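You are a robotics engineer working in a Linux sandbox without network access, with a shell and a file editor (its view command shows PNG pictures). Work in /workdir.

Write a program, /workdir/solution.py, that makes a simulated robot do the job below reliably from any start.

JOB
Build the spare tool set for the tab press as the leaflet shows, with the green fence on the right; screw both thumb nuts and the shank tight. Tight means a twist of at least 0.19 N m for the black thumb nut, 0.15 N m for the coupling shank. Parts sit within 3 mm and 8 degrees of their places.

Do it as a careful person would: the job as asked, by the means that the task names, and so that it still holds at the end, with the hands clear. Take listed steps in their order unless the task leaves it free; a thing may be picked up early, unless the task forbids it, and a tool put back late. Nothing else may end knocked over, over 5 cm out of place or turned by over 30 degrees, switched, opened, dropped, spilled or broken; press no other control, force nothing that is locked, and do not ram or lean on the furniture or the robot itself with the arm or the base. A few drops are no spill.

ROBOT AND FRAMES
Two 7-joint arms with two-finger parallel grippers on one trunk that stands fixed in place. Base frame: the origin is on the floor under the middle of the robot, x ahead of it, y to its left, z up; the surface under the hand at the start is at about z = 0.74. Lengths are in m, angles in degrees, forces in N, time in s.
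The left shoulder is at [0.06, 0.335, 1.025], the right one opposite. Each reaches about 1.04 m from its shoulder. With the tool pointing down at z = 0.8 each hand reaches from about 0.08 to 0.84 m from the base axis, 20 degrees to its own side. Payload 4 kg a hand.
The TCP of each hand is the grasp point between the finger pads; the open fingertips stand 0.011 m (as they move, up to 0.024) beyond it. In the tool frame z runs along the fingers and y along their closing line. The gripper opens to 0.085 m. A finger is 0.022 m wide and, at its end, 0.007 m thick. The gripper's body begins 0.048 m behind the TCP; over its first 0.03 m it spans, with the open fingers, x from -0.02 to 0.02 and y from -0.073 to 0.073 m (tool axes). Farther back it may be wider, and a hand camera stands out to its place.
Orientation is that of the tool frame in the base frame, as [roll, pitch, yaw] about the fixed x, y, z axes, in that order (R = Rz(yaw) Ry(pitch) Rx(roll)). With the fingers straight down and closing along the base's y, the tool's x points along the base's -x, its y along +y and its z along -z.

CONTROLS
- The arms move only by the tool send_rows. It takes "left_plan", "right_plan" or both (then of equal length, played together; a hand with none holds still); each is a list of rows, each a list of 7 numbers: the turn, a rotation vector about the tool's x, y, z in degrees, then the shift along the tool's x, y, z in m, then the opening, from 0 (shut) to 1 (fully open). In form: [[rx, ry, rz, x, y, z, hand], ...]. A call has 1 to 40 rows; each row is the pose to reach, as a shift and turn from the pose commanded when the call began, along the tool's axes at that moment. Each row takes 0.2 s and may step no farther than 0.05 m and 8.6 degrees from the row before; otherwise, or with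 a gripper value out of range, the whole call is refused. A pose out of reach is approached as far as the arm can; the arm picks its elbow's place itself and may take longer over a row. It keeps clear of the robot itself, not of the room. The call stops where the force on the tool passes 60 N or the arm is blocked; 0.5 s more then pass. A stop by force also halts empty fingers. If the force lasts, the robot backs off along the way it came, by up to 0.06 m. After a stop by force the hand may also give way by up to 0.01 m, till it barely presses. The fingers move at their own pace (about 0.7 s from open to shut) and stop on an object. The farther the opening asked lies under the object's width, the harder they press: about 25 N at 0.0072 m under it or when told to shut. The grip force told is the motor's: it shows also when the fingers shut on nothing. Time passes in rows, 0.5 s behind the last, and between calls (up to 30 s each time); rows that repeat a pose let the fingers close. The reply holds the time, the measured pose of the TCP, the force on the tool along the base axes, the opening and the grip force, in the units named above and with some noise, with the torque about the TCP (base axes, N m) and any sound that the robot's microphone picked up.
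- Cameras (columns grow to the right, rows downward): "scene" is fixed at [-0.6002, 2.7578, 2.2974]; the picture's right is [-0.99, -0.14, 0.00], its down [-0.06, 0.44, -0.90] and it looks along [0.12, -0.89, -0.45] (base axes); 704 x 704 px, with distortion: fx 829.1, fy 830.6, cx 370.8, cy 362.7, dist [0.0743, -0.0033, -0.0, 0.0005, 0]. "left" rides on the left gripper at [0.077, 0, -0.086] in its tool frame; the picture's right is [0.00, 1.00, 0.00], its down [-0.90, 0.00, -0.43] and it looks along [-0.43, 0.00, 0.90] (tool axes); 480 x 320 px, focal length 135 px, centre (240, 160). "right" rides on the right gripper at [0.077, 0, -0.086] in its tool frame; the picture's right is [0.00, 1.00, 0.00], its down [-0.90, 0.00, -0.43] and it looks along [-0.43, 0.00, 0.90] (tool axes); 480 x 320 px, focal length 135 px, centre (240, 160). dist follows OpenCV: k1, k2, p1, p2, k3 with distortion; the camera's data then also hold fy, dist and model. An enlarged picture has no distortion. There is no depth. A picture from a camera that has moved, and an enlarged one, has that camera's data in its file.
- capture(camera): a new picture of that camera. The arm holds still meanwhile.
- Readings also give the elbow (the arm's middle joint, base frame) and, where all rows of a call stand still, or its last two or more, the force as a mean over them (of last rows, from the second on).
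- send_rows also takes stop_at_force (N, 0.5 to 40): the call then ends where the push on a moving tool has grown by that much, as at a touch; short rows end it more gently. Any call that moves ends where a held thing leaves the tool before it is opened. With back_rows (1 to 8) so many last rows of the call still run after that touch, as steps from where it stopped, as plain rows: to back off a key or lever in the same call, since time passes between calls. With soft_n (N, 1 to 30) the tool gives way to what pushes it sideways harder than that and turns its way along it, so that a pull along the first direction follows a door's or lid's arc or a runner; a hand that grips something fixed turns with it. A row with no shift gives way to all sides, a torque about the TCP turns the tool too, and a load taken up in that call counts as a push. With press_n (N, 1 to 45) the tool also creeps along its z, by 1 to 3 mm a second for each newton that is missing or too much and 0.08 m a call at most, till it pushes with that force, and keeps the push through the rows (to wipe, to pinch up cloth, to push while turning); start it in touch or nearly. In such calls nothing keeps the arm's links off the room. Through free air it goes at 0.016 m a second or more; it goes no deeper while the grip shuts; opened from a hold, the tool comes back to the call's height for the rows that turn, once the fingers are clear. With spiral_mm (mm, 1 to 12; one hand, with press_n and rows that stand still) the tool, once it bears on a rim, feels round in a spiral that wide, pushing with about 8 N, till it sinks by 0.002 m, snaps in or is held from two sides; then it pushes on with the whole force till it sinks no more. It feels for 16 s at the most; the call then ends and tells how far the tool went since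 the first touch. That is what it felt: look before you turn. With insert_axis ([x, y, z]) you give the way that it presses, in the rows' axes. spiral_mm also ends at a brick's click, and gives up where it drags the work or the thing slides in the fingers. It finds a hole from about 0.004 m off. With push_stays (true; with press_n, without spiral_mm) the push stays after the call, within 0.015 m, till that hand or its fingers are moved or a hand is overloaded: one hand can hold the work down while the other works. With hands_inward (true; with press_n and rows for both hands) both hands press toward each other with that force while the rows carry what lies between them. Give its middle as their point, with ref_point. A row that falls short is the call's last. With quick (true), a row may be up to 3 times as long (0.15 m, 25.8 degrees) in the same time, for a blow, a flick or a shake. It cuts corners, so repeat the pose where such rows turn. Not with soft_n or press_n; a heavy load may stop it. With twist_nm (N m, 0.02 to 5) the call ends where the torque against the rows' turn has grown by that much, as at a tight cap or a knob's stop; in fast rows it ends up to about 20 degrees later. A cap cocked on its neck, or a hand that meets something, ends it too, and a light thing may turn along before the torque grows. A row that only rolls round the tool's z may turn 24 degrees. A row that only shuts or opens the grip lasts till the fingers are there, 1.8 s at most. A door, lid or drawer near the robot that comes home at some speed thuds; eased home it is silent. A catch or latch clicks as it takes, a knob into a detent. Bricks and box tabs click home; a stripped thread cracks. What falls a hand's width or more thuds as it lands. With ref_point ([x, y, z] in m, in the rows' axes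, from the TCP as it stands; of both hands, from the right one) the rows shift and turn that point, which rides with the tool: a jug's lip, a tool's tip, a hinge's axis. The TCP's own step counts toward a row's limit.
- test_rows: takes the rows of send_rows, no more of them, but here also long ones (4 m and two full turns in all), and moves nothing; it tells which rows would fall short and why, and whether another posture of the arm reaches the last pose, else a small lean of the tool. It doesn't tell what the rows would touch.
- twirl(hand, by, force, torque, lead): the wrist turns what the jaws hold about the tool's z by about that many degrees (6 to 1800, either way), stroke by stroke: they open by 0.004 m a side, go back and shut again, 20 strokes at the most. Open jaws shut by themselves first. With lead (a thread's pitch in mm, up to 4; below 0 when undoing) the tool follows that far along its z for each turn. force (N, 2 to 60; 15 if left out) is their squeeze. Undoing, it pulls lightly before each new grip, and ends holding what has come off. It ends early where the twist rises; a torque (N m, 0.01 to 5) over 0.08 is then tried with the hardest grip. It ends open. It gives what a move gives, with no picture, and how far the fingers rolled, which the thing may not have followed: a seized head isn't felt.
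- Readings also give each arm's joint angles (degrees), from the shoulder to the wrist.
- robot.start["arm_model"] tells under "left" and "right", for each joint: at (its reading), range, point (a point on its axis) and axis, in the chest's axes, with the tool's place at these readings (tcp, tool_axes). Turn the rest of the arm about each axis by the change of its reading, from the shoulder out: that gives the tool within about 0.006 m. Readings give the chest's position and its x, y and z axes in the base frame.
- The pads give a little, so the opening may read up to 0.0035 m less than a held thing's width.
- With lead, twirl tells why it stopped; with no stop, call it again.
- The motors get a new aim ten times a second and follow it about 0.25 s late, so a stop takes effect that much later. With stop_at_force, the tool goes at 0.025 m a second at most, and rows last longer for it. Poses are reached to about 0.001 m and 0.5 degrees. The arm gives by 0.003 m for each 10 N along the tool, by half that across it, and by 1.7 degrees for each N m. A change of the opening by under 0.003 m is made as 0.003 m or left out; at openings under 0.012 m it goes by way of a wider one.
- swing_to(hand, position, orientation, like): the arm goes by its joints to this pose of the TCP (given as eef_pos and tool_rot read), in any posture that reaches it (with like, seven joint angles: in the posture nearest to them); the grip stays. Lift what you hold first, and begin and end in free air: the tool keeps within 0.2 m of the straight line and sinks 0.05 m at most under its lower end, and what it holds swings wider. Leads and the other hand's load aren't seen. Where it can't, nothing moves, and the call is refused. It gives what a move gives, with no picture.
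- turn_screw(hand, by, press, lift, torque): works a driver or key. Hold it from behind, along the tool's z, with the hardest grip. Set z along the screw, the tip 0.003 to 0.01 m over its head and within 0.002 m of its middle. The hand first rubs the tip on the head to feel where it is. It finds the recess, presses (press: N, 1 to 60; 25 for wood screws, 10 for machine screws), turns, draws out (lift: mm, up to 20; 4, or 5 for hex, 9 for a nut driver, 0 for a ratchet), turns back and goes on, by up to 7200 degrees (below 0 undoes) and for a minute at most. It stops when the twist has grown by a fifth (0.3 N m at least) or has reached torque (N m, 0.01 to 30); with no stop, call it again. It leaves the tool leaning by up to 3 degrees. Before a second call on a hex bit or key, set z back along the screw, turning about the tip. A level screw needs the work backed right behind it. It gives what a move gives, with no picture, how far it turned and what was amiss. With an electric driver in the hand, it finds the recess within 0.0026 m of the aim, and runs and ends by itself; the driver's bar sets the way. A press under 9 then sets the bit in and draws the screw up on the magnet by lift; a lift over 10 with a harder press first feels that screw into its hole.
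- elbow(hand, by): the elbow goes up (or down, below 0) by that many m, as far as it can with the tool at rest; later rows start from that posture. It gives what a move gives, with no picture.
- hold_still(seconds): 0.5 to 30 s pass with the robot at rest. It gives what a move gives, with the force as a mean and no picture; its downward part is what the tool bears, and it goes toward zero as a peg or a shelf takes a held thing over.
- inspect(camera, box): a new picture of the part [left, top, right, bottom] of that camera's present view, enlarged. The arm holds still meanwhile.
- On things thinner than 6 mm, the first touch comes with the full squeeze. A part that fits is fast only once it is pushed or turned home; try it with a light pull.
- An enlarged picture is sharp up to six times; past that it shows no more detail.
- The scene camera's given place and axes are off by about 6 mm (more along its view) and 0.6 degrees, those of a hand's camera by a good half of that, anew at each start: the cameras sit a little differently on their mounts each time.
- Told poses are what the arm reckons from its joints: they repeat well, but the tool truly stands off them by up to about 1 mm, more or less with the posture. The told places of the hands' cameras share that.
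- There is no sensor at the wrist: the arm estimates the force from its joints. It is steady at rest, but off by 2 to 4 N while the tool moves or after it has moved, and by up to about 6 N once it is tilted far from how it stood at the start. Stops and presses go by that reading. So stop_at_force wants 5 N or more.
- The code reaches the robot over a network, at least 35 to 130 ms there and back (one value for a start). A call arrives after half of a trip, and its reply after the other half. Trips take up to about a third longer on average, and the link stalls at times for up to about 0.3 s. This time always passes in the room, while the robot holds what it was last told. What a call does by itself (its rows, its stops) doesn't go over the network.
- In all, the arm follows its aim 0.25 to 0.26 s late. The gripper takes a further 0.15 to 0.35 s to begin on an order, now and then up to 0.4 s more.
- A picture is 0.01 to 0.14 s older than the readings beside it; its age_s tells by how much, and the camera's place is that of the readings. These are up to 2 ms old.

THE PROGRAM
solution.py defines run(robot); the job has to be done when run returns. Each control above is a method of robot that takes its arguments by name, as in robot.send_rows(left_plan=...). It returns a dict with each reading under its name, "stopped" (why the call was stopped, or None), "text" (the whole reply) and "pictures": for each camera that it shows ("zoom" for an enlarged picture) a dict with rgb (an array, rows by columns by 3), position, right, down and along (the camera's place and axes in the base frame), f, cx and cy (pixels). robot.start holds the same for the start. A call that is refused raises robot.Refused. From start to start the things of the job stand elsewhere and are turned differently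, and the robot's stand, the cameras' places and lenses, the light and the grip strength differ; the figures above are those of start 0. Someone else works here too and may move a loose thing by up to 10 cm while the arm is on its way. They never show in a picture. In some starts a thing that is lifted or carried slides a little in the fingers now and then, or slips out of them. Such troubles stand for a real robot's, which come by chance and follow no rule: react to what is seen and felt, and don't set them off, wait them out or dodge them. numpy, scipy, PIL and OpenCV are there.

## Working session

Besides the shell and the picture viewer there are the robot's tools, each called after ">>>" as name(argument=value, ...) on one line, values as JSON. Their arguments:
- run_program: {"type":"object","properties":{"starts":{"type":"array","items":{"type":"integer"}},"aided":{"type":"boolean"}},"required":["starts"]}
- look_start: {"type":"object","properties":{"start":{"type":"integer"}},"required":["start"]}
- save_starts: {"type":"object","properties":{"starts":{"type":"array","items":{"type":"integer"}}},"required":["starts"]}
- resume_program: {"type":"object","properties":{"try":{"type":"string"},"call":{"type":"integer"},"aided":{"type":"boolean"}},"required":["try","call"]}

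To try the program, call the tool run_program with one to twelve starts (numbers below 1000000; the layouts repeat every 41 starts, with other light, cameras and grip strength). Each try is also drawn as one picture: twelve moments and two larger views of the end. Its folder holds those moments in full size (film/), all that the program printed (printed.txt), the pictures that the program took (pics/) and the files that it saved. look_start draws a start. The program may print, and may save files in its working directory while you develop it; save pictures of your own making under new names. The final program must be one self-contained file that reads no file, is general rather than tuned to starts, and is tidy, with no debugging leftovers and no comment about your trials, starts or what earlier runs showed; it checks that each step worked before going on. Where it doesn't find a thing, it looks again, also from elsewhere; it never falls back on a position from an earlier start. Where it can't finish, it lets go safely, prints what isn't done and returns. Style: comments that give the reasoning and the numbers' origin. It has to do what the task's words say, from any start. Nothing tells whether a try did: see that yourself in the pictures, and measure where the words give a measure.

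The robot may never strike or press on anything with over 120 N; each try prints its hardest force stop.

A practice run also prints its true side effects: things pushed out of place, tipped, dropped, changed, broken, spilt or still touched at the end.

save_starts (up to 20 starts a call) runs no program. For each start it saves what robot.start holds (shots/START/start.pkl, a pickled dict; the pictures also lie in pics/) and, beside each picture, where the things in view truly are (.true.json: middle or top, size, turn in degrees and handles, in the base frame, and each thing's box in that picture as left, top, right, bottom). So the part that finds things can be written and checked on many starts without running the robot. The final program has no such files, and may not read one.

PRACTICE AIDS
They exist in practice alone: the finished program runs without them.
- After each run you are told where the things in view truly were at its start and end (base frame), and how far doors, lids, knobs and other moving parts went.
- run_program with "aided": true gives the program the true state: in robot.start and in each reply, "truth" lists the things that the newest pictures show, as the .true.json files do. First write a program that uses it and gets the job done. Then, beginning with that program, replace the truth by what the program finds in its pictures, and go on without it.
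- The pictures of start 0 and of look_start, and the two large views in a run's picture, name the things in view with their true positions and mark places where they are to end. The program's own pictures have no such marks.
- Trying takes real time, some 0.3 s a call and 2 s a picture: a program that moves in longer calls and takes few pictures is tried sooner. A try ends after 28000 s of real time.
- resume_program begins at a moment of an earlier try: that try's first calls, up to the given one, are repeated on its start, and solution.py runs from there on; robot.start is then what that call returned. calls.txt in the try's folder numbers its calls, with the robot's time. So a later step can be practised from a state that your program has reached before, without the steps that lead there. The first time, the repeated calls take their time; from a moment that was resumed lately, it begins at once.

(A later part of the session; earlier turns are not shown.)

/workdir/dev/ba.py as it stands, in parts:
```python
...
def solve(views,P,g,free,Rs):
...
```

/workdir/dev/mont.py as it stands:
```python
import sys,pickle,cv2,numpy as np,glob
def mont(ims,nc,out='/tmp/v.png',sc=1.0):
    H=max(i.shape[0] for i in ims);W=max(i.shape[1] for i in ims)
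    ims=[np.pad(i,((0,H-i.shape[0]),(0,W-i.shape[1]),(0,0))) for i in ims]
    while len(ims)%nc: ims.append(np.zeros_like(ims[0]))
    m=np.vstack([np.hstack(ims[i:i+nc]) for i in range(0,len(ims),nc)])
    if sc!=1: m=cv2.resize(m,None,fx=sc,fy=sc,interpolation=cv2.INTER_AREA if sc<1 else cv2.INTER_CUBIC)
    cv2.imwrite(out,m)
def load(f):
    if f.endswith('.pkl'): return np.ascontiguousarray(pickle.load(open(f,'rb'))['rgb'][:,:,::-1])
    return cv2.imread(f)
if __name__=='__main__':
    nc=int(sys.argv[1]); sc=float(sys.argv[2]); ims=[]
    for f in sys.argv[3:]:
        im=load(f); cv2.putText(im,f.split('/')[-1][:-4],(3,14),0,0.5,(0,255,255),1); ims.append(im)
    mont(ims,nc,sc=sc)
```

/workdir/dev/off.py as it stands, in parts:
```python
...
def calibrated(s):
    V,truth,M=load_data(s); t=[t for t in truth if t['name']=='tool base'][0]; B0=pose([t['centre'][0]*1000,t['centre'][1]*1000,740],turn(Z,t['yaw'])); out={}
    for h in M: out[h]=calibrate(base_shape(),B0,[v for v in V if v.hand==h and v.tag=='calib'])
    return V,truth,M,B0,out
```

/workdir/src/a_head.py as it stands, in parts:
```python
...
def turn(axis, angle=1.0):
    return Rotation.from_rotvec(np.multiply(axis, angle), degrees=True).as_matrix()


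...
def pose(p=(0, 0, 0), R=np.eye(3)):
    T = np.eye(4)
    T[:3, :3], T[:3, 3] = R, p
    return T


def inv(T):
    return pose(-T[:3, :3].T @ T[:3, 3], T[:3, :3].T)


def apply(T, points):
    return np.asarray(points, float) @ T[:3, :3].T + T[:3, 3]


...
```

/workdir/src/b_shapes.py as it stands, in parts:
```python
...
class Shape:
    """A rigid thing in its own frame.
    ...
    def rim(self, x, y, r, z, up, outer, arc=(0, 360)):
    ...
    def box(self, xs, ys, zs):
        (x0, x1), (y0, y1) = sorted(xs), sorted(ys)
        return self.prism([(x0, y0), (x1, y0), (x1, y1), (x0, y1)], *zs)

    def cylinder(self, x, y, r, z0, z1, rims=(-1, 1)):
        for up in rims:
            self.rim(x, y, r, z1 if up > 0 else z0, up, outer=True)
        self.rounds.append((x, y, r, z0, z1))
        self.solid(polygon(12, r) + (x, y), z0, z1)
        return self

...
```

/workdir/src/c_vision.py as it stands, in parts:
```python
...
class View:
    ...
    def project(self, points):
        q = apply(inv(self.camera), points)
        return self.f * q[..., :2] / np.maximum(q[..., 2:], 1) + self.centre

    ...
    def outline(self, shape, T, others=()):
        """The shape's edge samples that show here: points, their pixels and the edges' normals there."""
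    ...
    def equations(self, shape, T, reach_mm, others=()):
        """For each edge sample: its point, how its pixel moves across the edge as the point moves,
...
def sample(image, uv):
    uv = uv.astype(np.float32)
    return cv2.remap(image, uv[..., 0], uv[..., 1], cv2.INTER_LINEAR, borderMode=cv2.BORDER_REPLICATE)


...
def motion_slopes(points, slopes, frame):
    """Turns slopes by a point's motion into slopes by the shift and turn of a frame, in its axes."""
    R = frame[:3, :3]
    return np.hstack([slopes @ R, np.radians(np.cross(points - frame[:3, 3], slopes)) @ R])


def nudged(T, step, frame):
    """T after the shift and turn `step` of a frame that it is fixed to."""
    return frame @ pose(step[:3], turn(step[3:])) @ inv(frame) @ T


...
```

View /tmp/v.png

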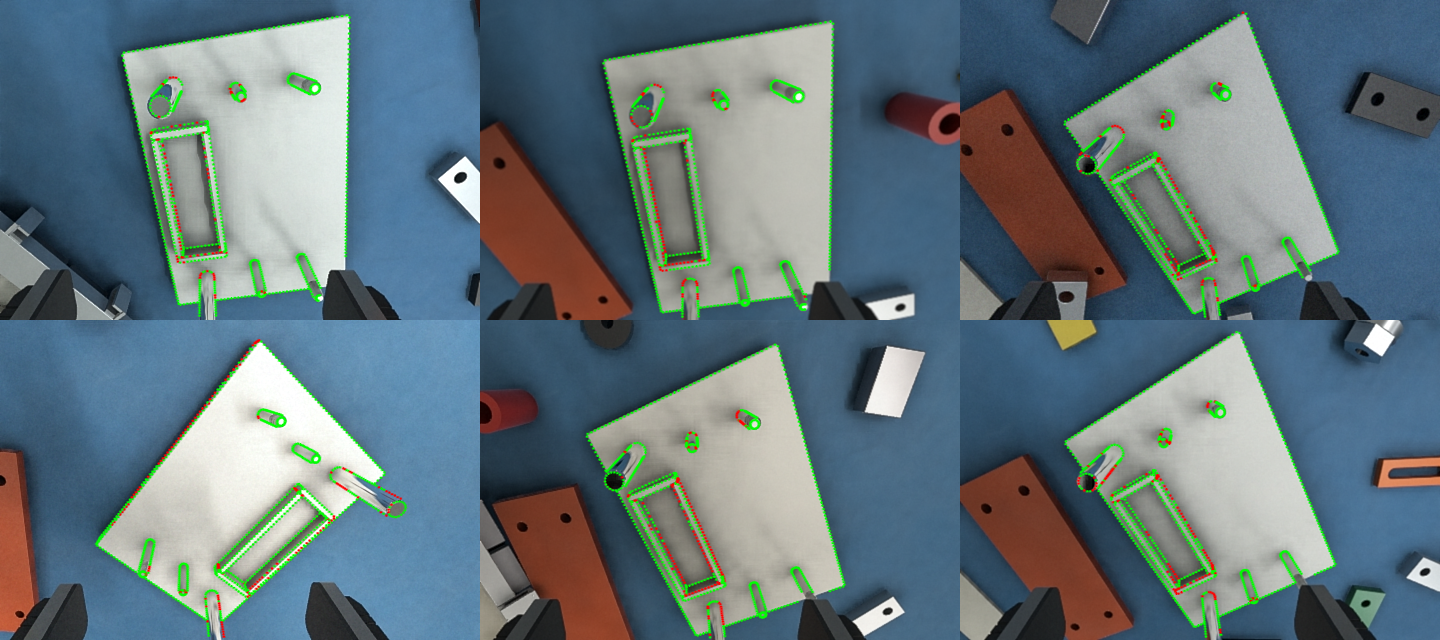

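```bash
cd /workdir
cd dev; cat > dims.py <<'E'
from off import *
def refine_dims(make,p,keys,groups,rounds=(1,0.7,0.5,0.5,0.5,0.5),spread=[20,20,2,0.01,0.01,20],with_mount=True):
    # groups: list of [T, views]
    for reach in rounds:
        sh=make(p); ds={k:make({**p,k:p[k]+1e-3}) for k in keys}; n=len(keys); Hs=np.eye(n)*0.1; bs=np.zeros(n); keep=[]
        for g in groups:
            T,views=g; H=np.zeros((n+12,n+12)); b=np.zeros(n+12); H[n:,n:]=np.diag(1/np.square(spread+([3]*3+[0.5]*3 if with_mount else [1e-3]*6)))
            for v in views:
                pts,sl,off,w=v.equations(sh,T,reach)
                if not len(pts): continue
                J=np.zeros((len(pts),n))
                for j,k in enumerate(keys):
                    q=v.outline(ds[k],T)[0]
                    if len(q)==len(pts) and abs(q-pts).max()<0.01: J[:,j]=((q-pts)*sl).sum(1)/1e-3
                J=np.hstack([J,motion_slopes(pts,sl,pose(T[:3,3])),-motion_slopes(pts,sl,v.camera)]); H+=J.T@(J*w[:,None]); b+=J.T@(w*off)
            K=np.linalg.inv(H[n:,n:]); Hs+=H[:n,:n]-H[:n,n:]@K@H[n:,:n]; bs+=b[:n]-H[:n,n:]@K@b[n:]; keep.append((K,H[n:,:n],b[n:]))
        x=np.linalg.solve(Hs,bs)
        for k,d in zip(keys,x): p[k]+=d
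        for g,(K,Hx,b) in zip(groups,keep):
            st=K@(b-Hx@x); g[0]=nudged(g[0],st[:6],pose(g[0][:3,3])); m=g[1][0].mount; m[:]=m@pose(st[6:9],turn(st[9:]))
    print(' '.join(f'{k}={v:.2f}' for k,v in p.items()))
if __name__=='__main__':
    def make(p):
        s=Shape(2.5).box((-p['L'],p['L']),(-p['W'],p['W']),(p['z0'],p['H']))
        for side in(1,-1):
            for n in 'pds':
                x,y,r,top=[p[n+k] for k in 'xyrh']; s.cylinder(side*x,y,r,16,top-1.5,rims=(-1,)); s.rim(side*x,y,p[n+'t'],top,1,False)
            s.box((side*p['kx'],side*p['kx2']),(36-p['ky2'],36+p['ky2']),(16,p['kh'])); s.box((-38.8,38.8),(36+side*p['ky'],36+side*p['ky2']),(16,p['kh']))
        return s
    p=dict(L=85,W=60,z0=0,H=16,px=64,py=36,pr=5,ph=84,pt=4,dx=58,dy=2,dr=3,dh=50,dt=2,sx=58,sy=-30,sr=3,sh=60,st=2,kx=38.8,kx2=42.7,ky=12.2,ky2=16,kh=27)
    G=[];F=[]
    for s in (0,3,5,7,9,12,14,15):
        V,truth,M,B0,out=calibrated(s)
        for h in M: G.append([out[h][0],[v for v in V if v.hand==h and v.tag=='calib']]); F+=[v for v in V if v.hand==h and v.tag=='fingers']
    refine_dims(make,p,[k for k in p if k not in('dx','sx','px','ph')],G)
    print(np.array([g[0][2,3]-740 for g in G]))
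    # rectify the fingers onto the tool plane x=11
    ims=[]
    for v in F:
        y,z=np.meshgrid(np.arange(36,54,0.1),np.arange(16,-6,-0.1)); im=[]
        for sg in(-1,1):
            uv=v.project(apply(v.tool,np.stack([0*y+11,sg*y,z],-1))); a=(sample(v.image,uv)[:,:,::-1]*1.8).clip(0,255).astype(np.uint8).copy()
            a[50,::4]=(0,255,255); a[::4,65]=(0,255,255); im.append(a[:,::sg])
        ims.append(np.hstack(im))
    mont(ims,4)
E
time python3 dims.py
```

```text
L=84.97 W=60.00 z0=2.93 H=15.12 px=64.00 py=35.98 pr=4.92 ph=84.00 pt=3.97 dx=58.00 dy=2.01 dr=2.93 dh=50.10 dt=1.94 sx=58.00 sy=-29.98 sr=2.91 sh=59.59 st=1.92 kx=38.44 kx2=42.76 ky=12.15 ky2=16.20 kh=26.37
[-0.25 -0.52  0.44 -0.25 -0.21 -0.06  0.23  0.53  0.07  0.28  0.51  0.1  -0.5  -0.1  -0.2   0.03]
real	0m53.551s
user	0m57.178s
sys	0m0.320s
```

View /tmp/v.png

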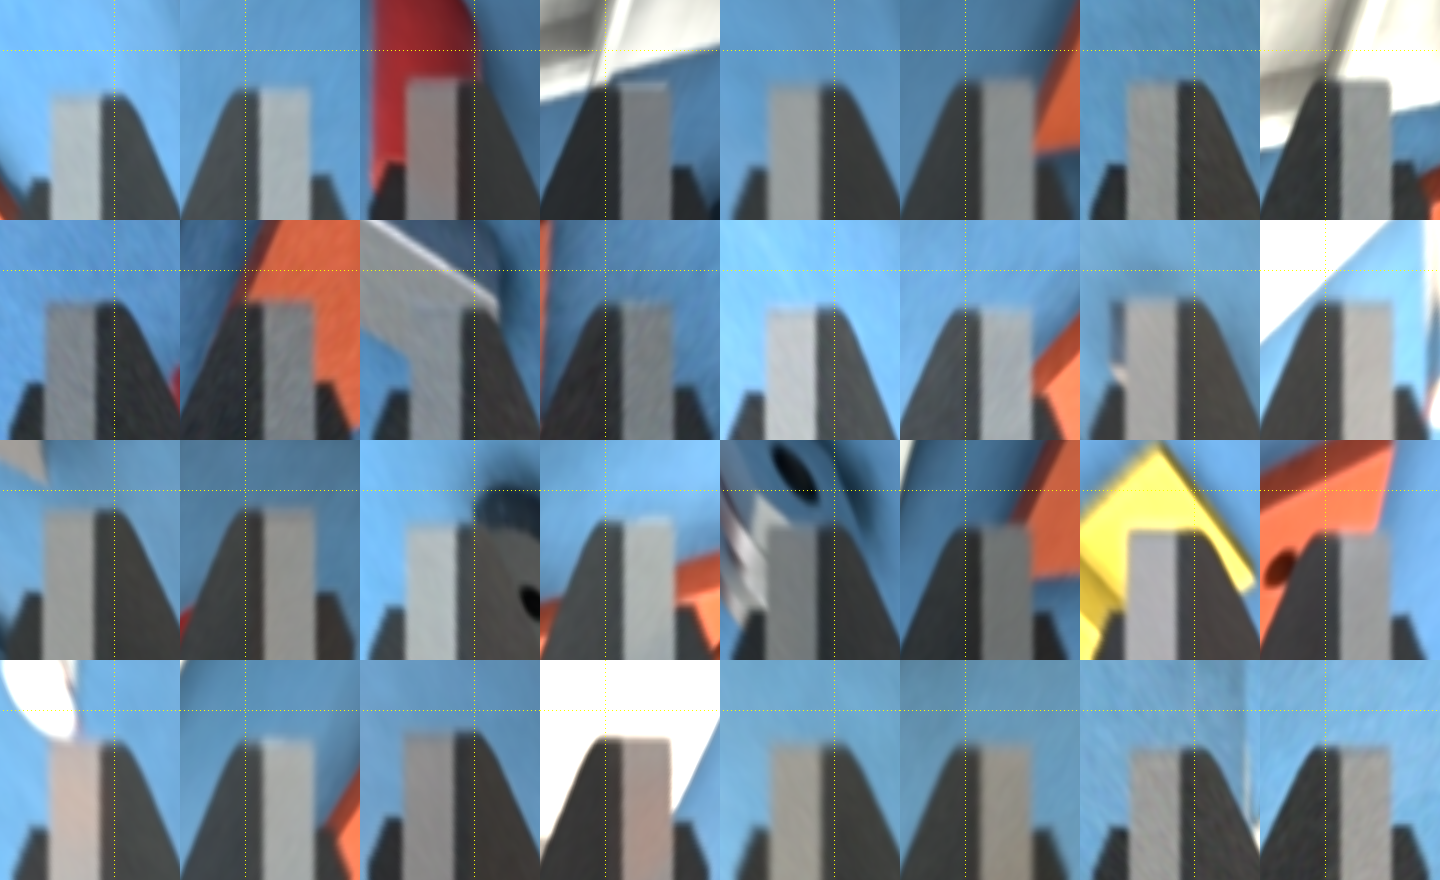

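```bash
cd /workdir; ls; ls dev src runs; wc -l src/*.py dev/*.py
```

```text
dev
pics
runs
shots
solution.py
src
start0
truth_tab.py
dev:
ba.py
ba0.pk
ba1.pk
ba2.pk
ba2.py
ba3.py
collect1.py
dims.py
geo.py
lib0.py
mont.py
off.py
t1.py

runs:
002_start1
003_start0
004_start0
005_start0
006_start0
007_start0
008_start1
008_start13
009_start13
010_start0
010_start12
010_start14
010_start15
010_start3
010_start5
010_start7
010_start9

src:
a_head.py
b_shapes.py
c_vision.py
   70 src/a_head.py
  137 src/b_shapes.py
  181 src/c_vision.py
  102 dev/ba.py
   11 dev/ba2.py
   25 dev/ba3.py
   30 dev/collect1.py
   45 dev/dims.py
   65 dev/geo.py
   56 dev/lib0.py
   16 dev/mont.py
   24 dev/off.py
   10 dev/t1.py
  772 total
```

```bash
cd /workdir; cat src/a_head.py src/b_shapes.py src/c_vision.py
```

```text
import itertools

import cv2
import numpy as np
from scipy.spatial.transform import Rotation

# ---------------------------------------------------------------------------------------------
# Poses: 4 x 4 matrices in mm, in the robot's base frame unless said otherwise. Angles: degrees.
# ---------------------------------------------------------------------------------------------

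TABLE = 740.0                        # height of the mat, as the task gives it
X, Y, Z = np.eye(3)
DOWN = np.diag([-1.0, 1.0, -1.0])    # the tool's axes with the fingers straight down


class Trouble(Exception):
    """A step didn't work out; the text tells what was seen or felt."""


def turn(axis, angle=1.0):
    return Rotation.from_rotvec(np.multiply(axis, angle), degrees=True).as_matrix()


def turn_of(R):
    return Rotation.from_matrix(R).as_rotvec(degrees=True)


def pose(p=(0, 0, 0), R=np.eye(3)):
    T = np.eye(4)
    T[:3, :3], T[:3, 3] = R, p
    return T


def inv(T):
    return pose(-T[:3, :3].T @ T[:3, 3], T[:3, :3].T)


def apply(T, points):
    return np.asarray(points, float) @ T[:3, :3].T + T[:3, 3]


def shifted(T, shift):
    return pose(T[:3, 3] + shift, T[:3, :3])


def norm(v):
    return np.linalg.norm(v, axis=-1)


def unit(v):
    return v / (norm(v)[..., None] + 1e-12)


def angle_between(a, b):
    return np.degrees(np.arctan2(norm(np.cross(a, b)), np.dot(a, b)))


def swing(a, b):
    """The rotation vector of the smallest turn that takes direction a to direction b."""
    return unit(np.cross(a, b)) * angle_between(a, b)


def heading(v):
    return np.degrees(np.arctan2(v[1], v[0]))


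def distance(A, B):
    """How far two poses are apart: (mm, degrees)."""
    return norm(A[:3, 3] - B[:3, 3]), norm(turn_of(A[:3, :3].T @ B[:3, :3]))


# ---------------------------------------------------------------------------------------------
# Shapes: unions of convex solids that know their edges
# ---------------------------------------------------------------------------------------------

class Shape:
    """A rigid thing in its own frame.

    Its edges are kept as samples about `gap` mm apart. Each is a row: point, tangent and the
    normals of the two faces that meet there. An edge can show if either face looks at the camera.
    """

    def __init__(self, gap=1.5):
        self.gap = gap
        self.samples = np.zeros((0, 12))
        self.solids = []       # each a set of planes (normal, offset) with the solid behind them
        self.corners = []      # each solid's corner points
        self.rounds = []       # cylinders, whose outlines depend on where they are seen from
        self.holes = []

    def steps(self, length, least=1):
        n = max(least, round(length / self.gap))
        return (np.arange(n) + 0.5) / n

    def line(self, a, b, n1, n2):
        a, b = np.array(a, float), np.array(b, float)
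        t = self.steps(norm(b - a))
        rest = np.tile(np.r_[unit(b - a), n1, n2], (len(t), 1))
        self.samples = np.vstack([self.samples, np.hstack([a + np.outer(t, b - a), rest])])

    def rim(self, x, y, r, z, up, outer, arc=(0, 360)):
        span = np.radians(arc[1] - arc[0])
        a = np.radians(arc[0]) + span * self.steps(span * r, round(span * 3))
        c, s, o = np.cos(a), np.sin(a), 0 * a
        face = np.c_[o, o, o + up]
        rows = np.c_[x + r * c, y + r * s, z + o, -s, c, o, face, np.c_[c, s, o] if outer else face]
        self.samples = np.vstack([self.samples, rows])
        return self

    def solid(self, outline, z0, z1):
        """Adds an upright prism's body, without edges. Returns its sides' normals."""
        side = np.roll(outline, -1, 0) - outline
        normals = unit(np.c_[side[:, 1], -side[:, 0], 0 * side[:, 0]])
        planes = np.c_[normals, (normals[:, :2] * outline).sum(1)]
        self.solids.append(np.vstack([planes, [0, 0, 1, z1], [0, 0, -1, -z0]]))
        self.corners.append(np.array([[*p, z] for z in (z0, z1) for p in outline]))
        return normals

    def prism(self, outline, z0, z1):
        normals = self.solid(np.array(outline, float), z0, z1)
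        for i, a in enumerate(outline):
            b = outline[(i + 1) % len(outline)]
            self.line([*a, z1], [*b, z1], normals[i], Z)
            self.line([*a, z0], [*b, z0], normals[i], -Z)
            self.line([*a, z0], [*a, z1], normals[i], normals[i - 1])
        return self

    def box(self, xs, ys, zs):
        (x0, x1), (y0, y1) = sorted(xs), sorted(ys)
        return self.prism([(x0, y0), (x1, y0), (x1, y1), (x0, y1)], *zs)

    def cylinder(self, x, y, r, z0, z1, rims=(-1, 1)):
        for up in rims:
            self.rim(x, y, r, z1 if up > 0 else z0, up, outer=True)
        self.rounds.append((x, y, r, z0, z1))
        self.solid(polygon(12, r) + (x, y), z0, z1)
        return self

    def hole(self, x, y, r, z0, z1, half_length=0):
        """A through hole, or a slot along x."""
        for z, up in ((z0, -1), (z1, 1)):
            self.rim(x + half_length, y, r, z, up, False, (-90, 90))
            self.rim(x - half_length, y, r, z, up, False, (90, 270))
            for side in (y - r, y + r) if half_length else ():
                self.line([x - half_length, side, z], [x + half_length, side, z], up * Z, up * Z)
        self.holes.append((x, y, r, half_length))
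        return self

    def points(self):
        return np.vstack(self.corners)

    def hides(self, points, eye, grow=-0.15):
        """Which points the shape, grown by that much, hides from the eye (all in its frame)."""
        hidden = np.zeros(len(points), bool)
        for planes in self.solids:
            height = points @ planes[:, :3].T - planes[:, 3] - grow
            rate = (eye - points) @ planes[:, :3].T + 1e-9
            t = -height / rate
            hidden |= np.where(rate < 0, t, 0).max(1) < np.where(rate > 0, t, 1).min(1).clip(max=1)
        return hidden

    def edges(self, eye):
        """The edge samples that show from the eye: points and tangents."""
        rows = [self.samples]
        for x, y, r, z0, z1 in self.rounds:
            towards = eye * (1, 1, 0) - (x, y, 0)
            z = z0 + (z1 - z0) * self.steps(z1 - z0, 2)
            for side in (1, -1) if norm(towards) > r else ():
                out = turn(Z, side * np.degrees(np.arccos(r / norm(towards)))) @ unit(towards)
                rest = np.tile(np.r_[Z, unit(eye - (x, y, z0)), Z], (len(z), 1))
                rows.append(np.hstack([out * r + (x, y, 0) + np.outer(z, Z), rest]))
        rows = np.vstack(rows)
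        sight = unit(eye - rows[:, :3])
        rows = rows[np.maximum((sight * rows[:, 6:9]).sum(1), (sight * rows[:, 9:]).sum(1)) > 0.05]
        rows = rows[~self.hides(rows[:, :3], eye)]
        return rows[:, :3], rows[:, 3:6]


def polygon(corners, radius):
    a = np.arange(corners) * 2 * np.pi / corners
    return radius * np.c_[np.cos(a), np.sin(a)]


def block(length, width, height, holes=(), radius=3.8, slot=0):
    """A box about its middle, long along x, with through holes at the given (x, y)."""
    shape = Shape(1.5 if length < 100 else 2.5)
    shape.box((-length / 2, length / 2), (-width / 2, width / 2), (-height / 2, height / 2))
    for x, y in holes:
        shape.hole(x, y, radius, -height / 2, height / 2, slot)
    return shape


def tube(radius, bore, height):
    return Shape().cylinder(0, 0, radius, -height / 2, height / 2).hole(0, 0, bore, -height / 2, height / 2)


def base_shape():
    """Origin on the mat under its middle; x to the right, y towards the posts (the leaflet's back)."""
    shape = Shape(2.5).box((-85, 85), (-60, 60), (0, 16))
    for side in (1, -1):
        for x, y, r, top in ((64, 36, 5, 84), (58, 2, 3, 50), (58, -30, 3, 60)):   # post, dowel, stud
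            shape.cylinder(side * x, y, r, 16, top - 1.5, rims=(-1,))
            shape.rim(side * x, y, r - 1, top, 1, outer=False)                     # the tip's chamfer
        shape.box((side * 38.8, side * 42.7), (20, 52), (16, 27))                  # the pocket's walls
        shape.box((-38.8, 38.8), (36 + side * 12.2, 36 + side * 16), (16, 27))
    return shape


# ---------------------------------------------------------------------------------------------
# Vision: shapes are fitted to the edges in enlarged pictures of the hand cameras
# ---------------------------------------------------------------------------------------------

# A hand camera in its tool's frame, as the robot tells it; the axes are right, down and along.
MOUNT = pose((76.8, 0, -86.7), turn(Y, -25.47) @ turn(Z, 90))
FOCAL, CENTRE, SIZE = 134.9, np.array([240.0, 160.0]), np.array([480, 320])


def tip_depth(width):
    """How far the fingertips stand beyond the TCP. They swing on 57 mm links, 11 mm out when open."""
    return 11 + np.sqrt(57.15 ** 2 - (width / 2 - 5.3) ** 2) - 43.4


def finger_shape(width):
    """What the hand hides from its own camera, in the tool's frame."""
    shape, tip = Shape(), tip_depth(width)
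    for side in (1, -1):
        for x, thick, z in ((11, 7.5, (tip - 20, tip)), (11, 13, (tip - 40, tip - 8)), (19, 34, (-70, tip - 38))):
            ys = sorted((side * width / 2, side * (width / 2 + thick)))
            shape.solid(np.array([(-x, ys[0]), (x, ys[0]), (x, ys[1]), (-x, ys[1])]), *z)
    shape.solid(np.array([(-21, -75), (21, -75), (21, 75), (-21, 75)]), -90, -36)
    return shape


class View:
    """One picture, with the pose of the tool whose camera took it."""

    def __init__(self, picture, tcp, width, mount):
        axes = np.array([picture["right"], picture["down"], picture["along"]]).T
        self.tool = pose(tcp, Rotation.from_matrix(axes).as_matrix() @ MOUNT[:3, :3].T)
        self.mount = mount               # shared with the arm, so calibration corrects older views too
        self.fingers = finger_shape(width)
        self.f = picture["f"]
        self.centre = np.array([picture["cx"], picture["cy"]]) - 0.5     # pixel middles are whole numbers
        self.image = cv2.GaussianBlur(picture["rgb"].astype(np.float32), (0, 0), 0.8)

    @property
    def camera(self):
        return self.tool @ self.mount

    def project(self, points):
        q = apply(inv(self.camera), points)
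        return self.f * q[..., :2] / np.maximum(q[..., 2:], 1) + self.centre

    def scale(self, point):
        """Pixels per mm at that point."""
        return self.f / max(apply(inv(self.camera), point)[2], 1)

    def shows(self, points, others=()):
        """Which points lie in the picture, hidden neither by the hand nor by the other (shape, pose)s."""
        uv = self.project(points)
        seen = ((uv > 2) & (uv < SIZE - 3)).all(1)
        for shape, T, grow in [(self.fingers, self.tool, 1.0)] + [(*other, -0.1) for other in others]:
            back = inv(T)
            seen[seen] = ~shape.hides(apply(back, points[seen]), apply(back, self.camera[:3, 3]), grow)
        return seen

    def outline(self, shape, T, others=()):
        """The shape's edge samples that show here: points, their pixels and the edges' normals there."""
        points, tangents = shape.edges(apply(inv(T), self.camera[:3, 3]))
        points, tangents = apply(T, points), tangents @ T[:3, :3].T
        seen = self.shows(points, others)
        points, tangents = points[seen], tangents[seen]
        uv = self.project(points)
        along = unit(self.project(points + 0.1 * tangents) - uv)
        return points, uv, along[:, ::-1] * (1, -1)

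    def edges_near(self, uv, normals, reach):
        """Looks across each expected edge, `reach` pixels either way. Gives the offset of the most
        likely edge and its contrast as a share of the brightness there."""
        t = np.arange(-np.ceil(reach) - 1, np.ceil(reach) + 1.1, 0.5)
        line = uv[:, None] + normals[:, None] * t[:, None]
        along = (normals[:, ::-1] * (1, -1))[:, None]
        profile = sum(sample(self.image, line + k * along) for k in (-1.5, 0, 1.5)) / 3
        slope = contrast(profile[:, 2:] - profile[:, :-2])
        before, here, after = slope[:, :-2], slope[:, 1:-1], slope[:, 2:]
        t, strength = t[2:-2], here / (profile[:, 2:-2].mean(2) + 25)
        merit = np.where((here >= before) & (here > after), np.sqrt(strength) * np.exp(-(t / reach) ** 2), 0)
        best = np.arange(len(uv)), merit.argmax(1)
        curve = np.minimum(before[best] - 2 * here[best] + after[best], -1e-6)
        between = np.clip(0.25 * (before[best] - after[best]) / curve, -0.25, 0.25)
        return t[best[1]] + between, strength[best] * (merit[best] > 0)

    def equations(self, shape, T, reach_mm, others=()):
        """For each edge sample: its point, how its pixel moves across the edge as the point moves,
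        how far off the picture's edge is, and a weight that fades for weak or distant edges."""
        points, uv, normals = self.outline(shape, T, others)
        if not len(points):
            return points, points, np.zeros(0), np.zeros(0)
        reach = max(2.0, reach_mm * self.scale(T[:3, 3]))
        offset, strength = self.edges_near(uv, normals, reach)
        weight = np.clip(strength / 0.12, 0, 1) * np.clip(1 - (offset / reach) ** 2, 0, 1) ** 2
        slopes = np.stack([((self.project(points + 0.01 * e) - uv) * normals).sum(1) / 0.01 for e in (X, Y, Z)], 1)
        return points, slopes, offset, weight


def sample(image, uv):
    uv = uv.astype(np.float32)
    return cv2.remap(image, uv[..., 0], uv[..., 1], cv2.INTER_LINEAR, borderMode=cv2.BORDER_REPLICATE)


def contrast(change):
    """The size of a change of colour. Hue counts more than brightness, which shadows change too."""
    grey = change.mean(-1, keepdims=True)
    return norm(1.5 * (change - grey) + grey)


def motion_slopes(points, slopes, frame):
    """Turns slopes by a point's motion into slopes by the shift and turn of a frame, in its axes."""
    R = frame[:3, :3]
    return np.hstack([slopes @ R, np.radians(np.cross(points - frame[:3, 3], slopes)) @ R])


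def nudged(T, step, frame):
    """T after the shift and turn `step` of a frame that it is fixed to."""
    return frame @ pose(step[:3], turn(step[3:])) @ inv(frame) @ T


# Errors of neighbouring edge samples aren't independent, so each counts as if it were 1.5 px off.
EDGE_NOISE = 1.5
FLAT = (20, 20, 0.01, 0.01, 0.01, 20)        # how unsure a pose is: along x, y, z and about them
LEVEL = (20, 20, 3, 0.01, 0.01, 20)
FREE = (20, 20, 20, 30, 30, 30)


def fit(shape, T, views, spread, reaches=(4, 3, 2, 1.5, 1, 0.7, 0.5, 0.5), others=(), axes=np.eye(3)):
    """Refines pose T so that the shape's edges fall on those in the views.

    `spread` tells how far T may be off along and about `axes`; `reaches` are the search ranges
    of the rounds in mm. Returns the pose and the share of the edges that were found in place.
    """
    prior, total = np.diag(1 / np.square(spread, dtype=float)), np.zeros(6)
    for reach in reaches:
        frame = pose(T[:3, 3], axes)
        H, b = prior.copy(), -prior @ total
        for view in views:
            points, slopes, offset, weight = view.equations(shape, T, reach, others)
            J = motion_slopes(points, slopes, frame)
            H += J.T @ (J * weight[:, None]) / EDGE_NOISE ** 2
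            b += J.T @ (weight * offset) / EDGE_NOISE ** 2
        step = np.linalg.solve(H, b)
        total += step
        T = nudged(T, step, frame)
    return T, agreement(shape, T, views, others)


def agreement(shape, T, views, others=()):
    """The share of the shape's visible edges that have an edge of the picture right on them."""
    found = [np.zeros(10)]                   # a few misses, so that a glimpse can't score well
    for view in views:
        _, uv, normals = view.outline(shape, T, others)
        if len(uv):
            offset, strength = view.edges_near(uv, normals, 3)
            slack = max(1.0, 0.35 * view.scale(T[:3, 3]))
            found.append(np.clip(strength / 0.06, 0, 1) * np.exp(-0.5 * (offset / slack) ** 2))
    return float(np.concatenate(found).mean())


def calibrate(shape, T, views):
    """Finds the true mount of the one camera that took the views, and the pose of the shape, which
    lies level. The views have to differ in place, turn and lean. Returns that pose and the agreement."""
    mount = views[0].mount
    # The task gives about 3 mm and 0.35 degrees for the mounts.
    prior = np.diag(1 / np.square([20, 20, 2, 0.01, 0.01, 20] + [3] * 3 + [0.5] * 3))
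    total = np.zeros(12)
    for reach in (8, 6, 5, 4, 3, 2, 1.5, 1, 1, 0.7, 0.7):
        frame = pose(T[:3, 3])
        H, b = prior.copy(), -prior @ total
        for view in views:
            points, slopes, offset, weight = view.equations(shape, T, reach)
            J = np.hstack([motion_slopes(points, slopes, frame), -motion_slopes(points, slopes, view.camera)])
            H += J.T @ (J * weight[:, None]) / EDGE_NOISE ** 2
            b += J.T @ (weight * offset) / EDGE_NOISE ** 2
        step = np.linalg.solve(H, b)
        total += step
        T = nudged(T, step[:6], frame)
        mount[:] = mount @ pose(step[6:9], turn(step[9:]))
    return T, agreement(shape, T, views)
```

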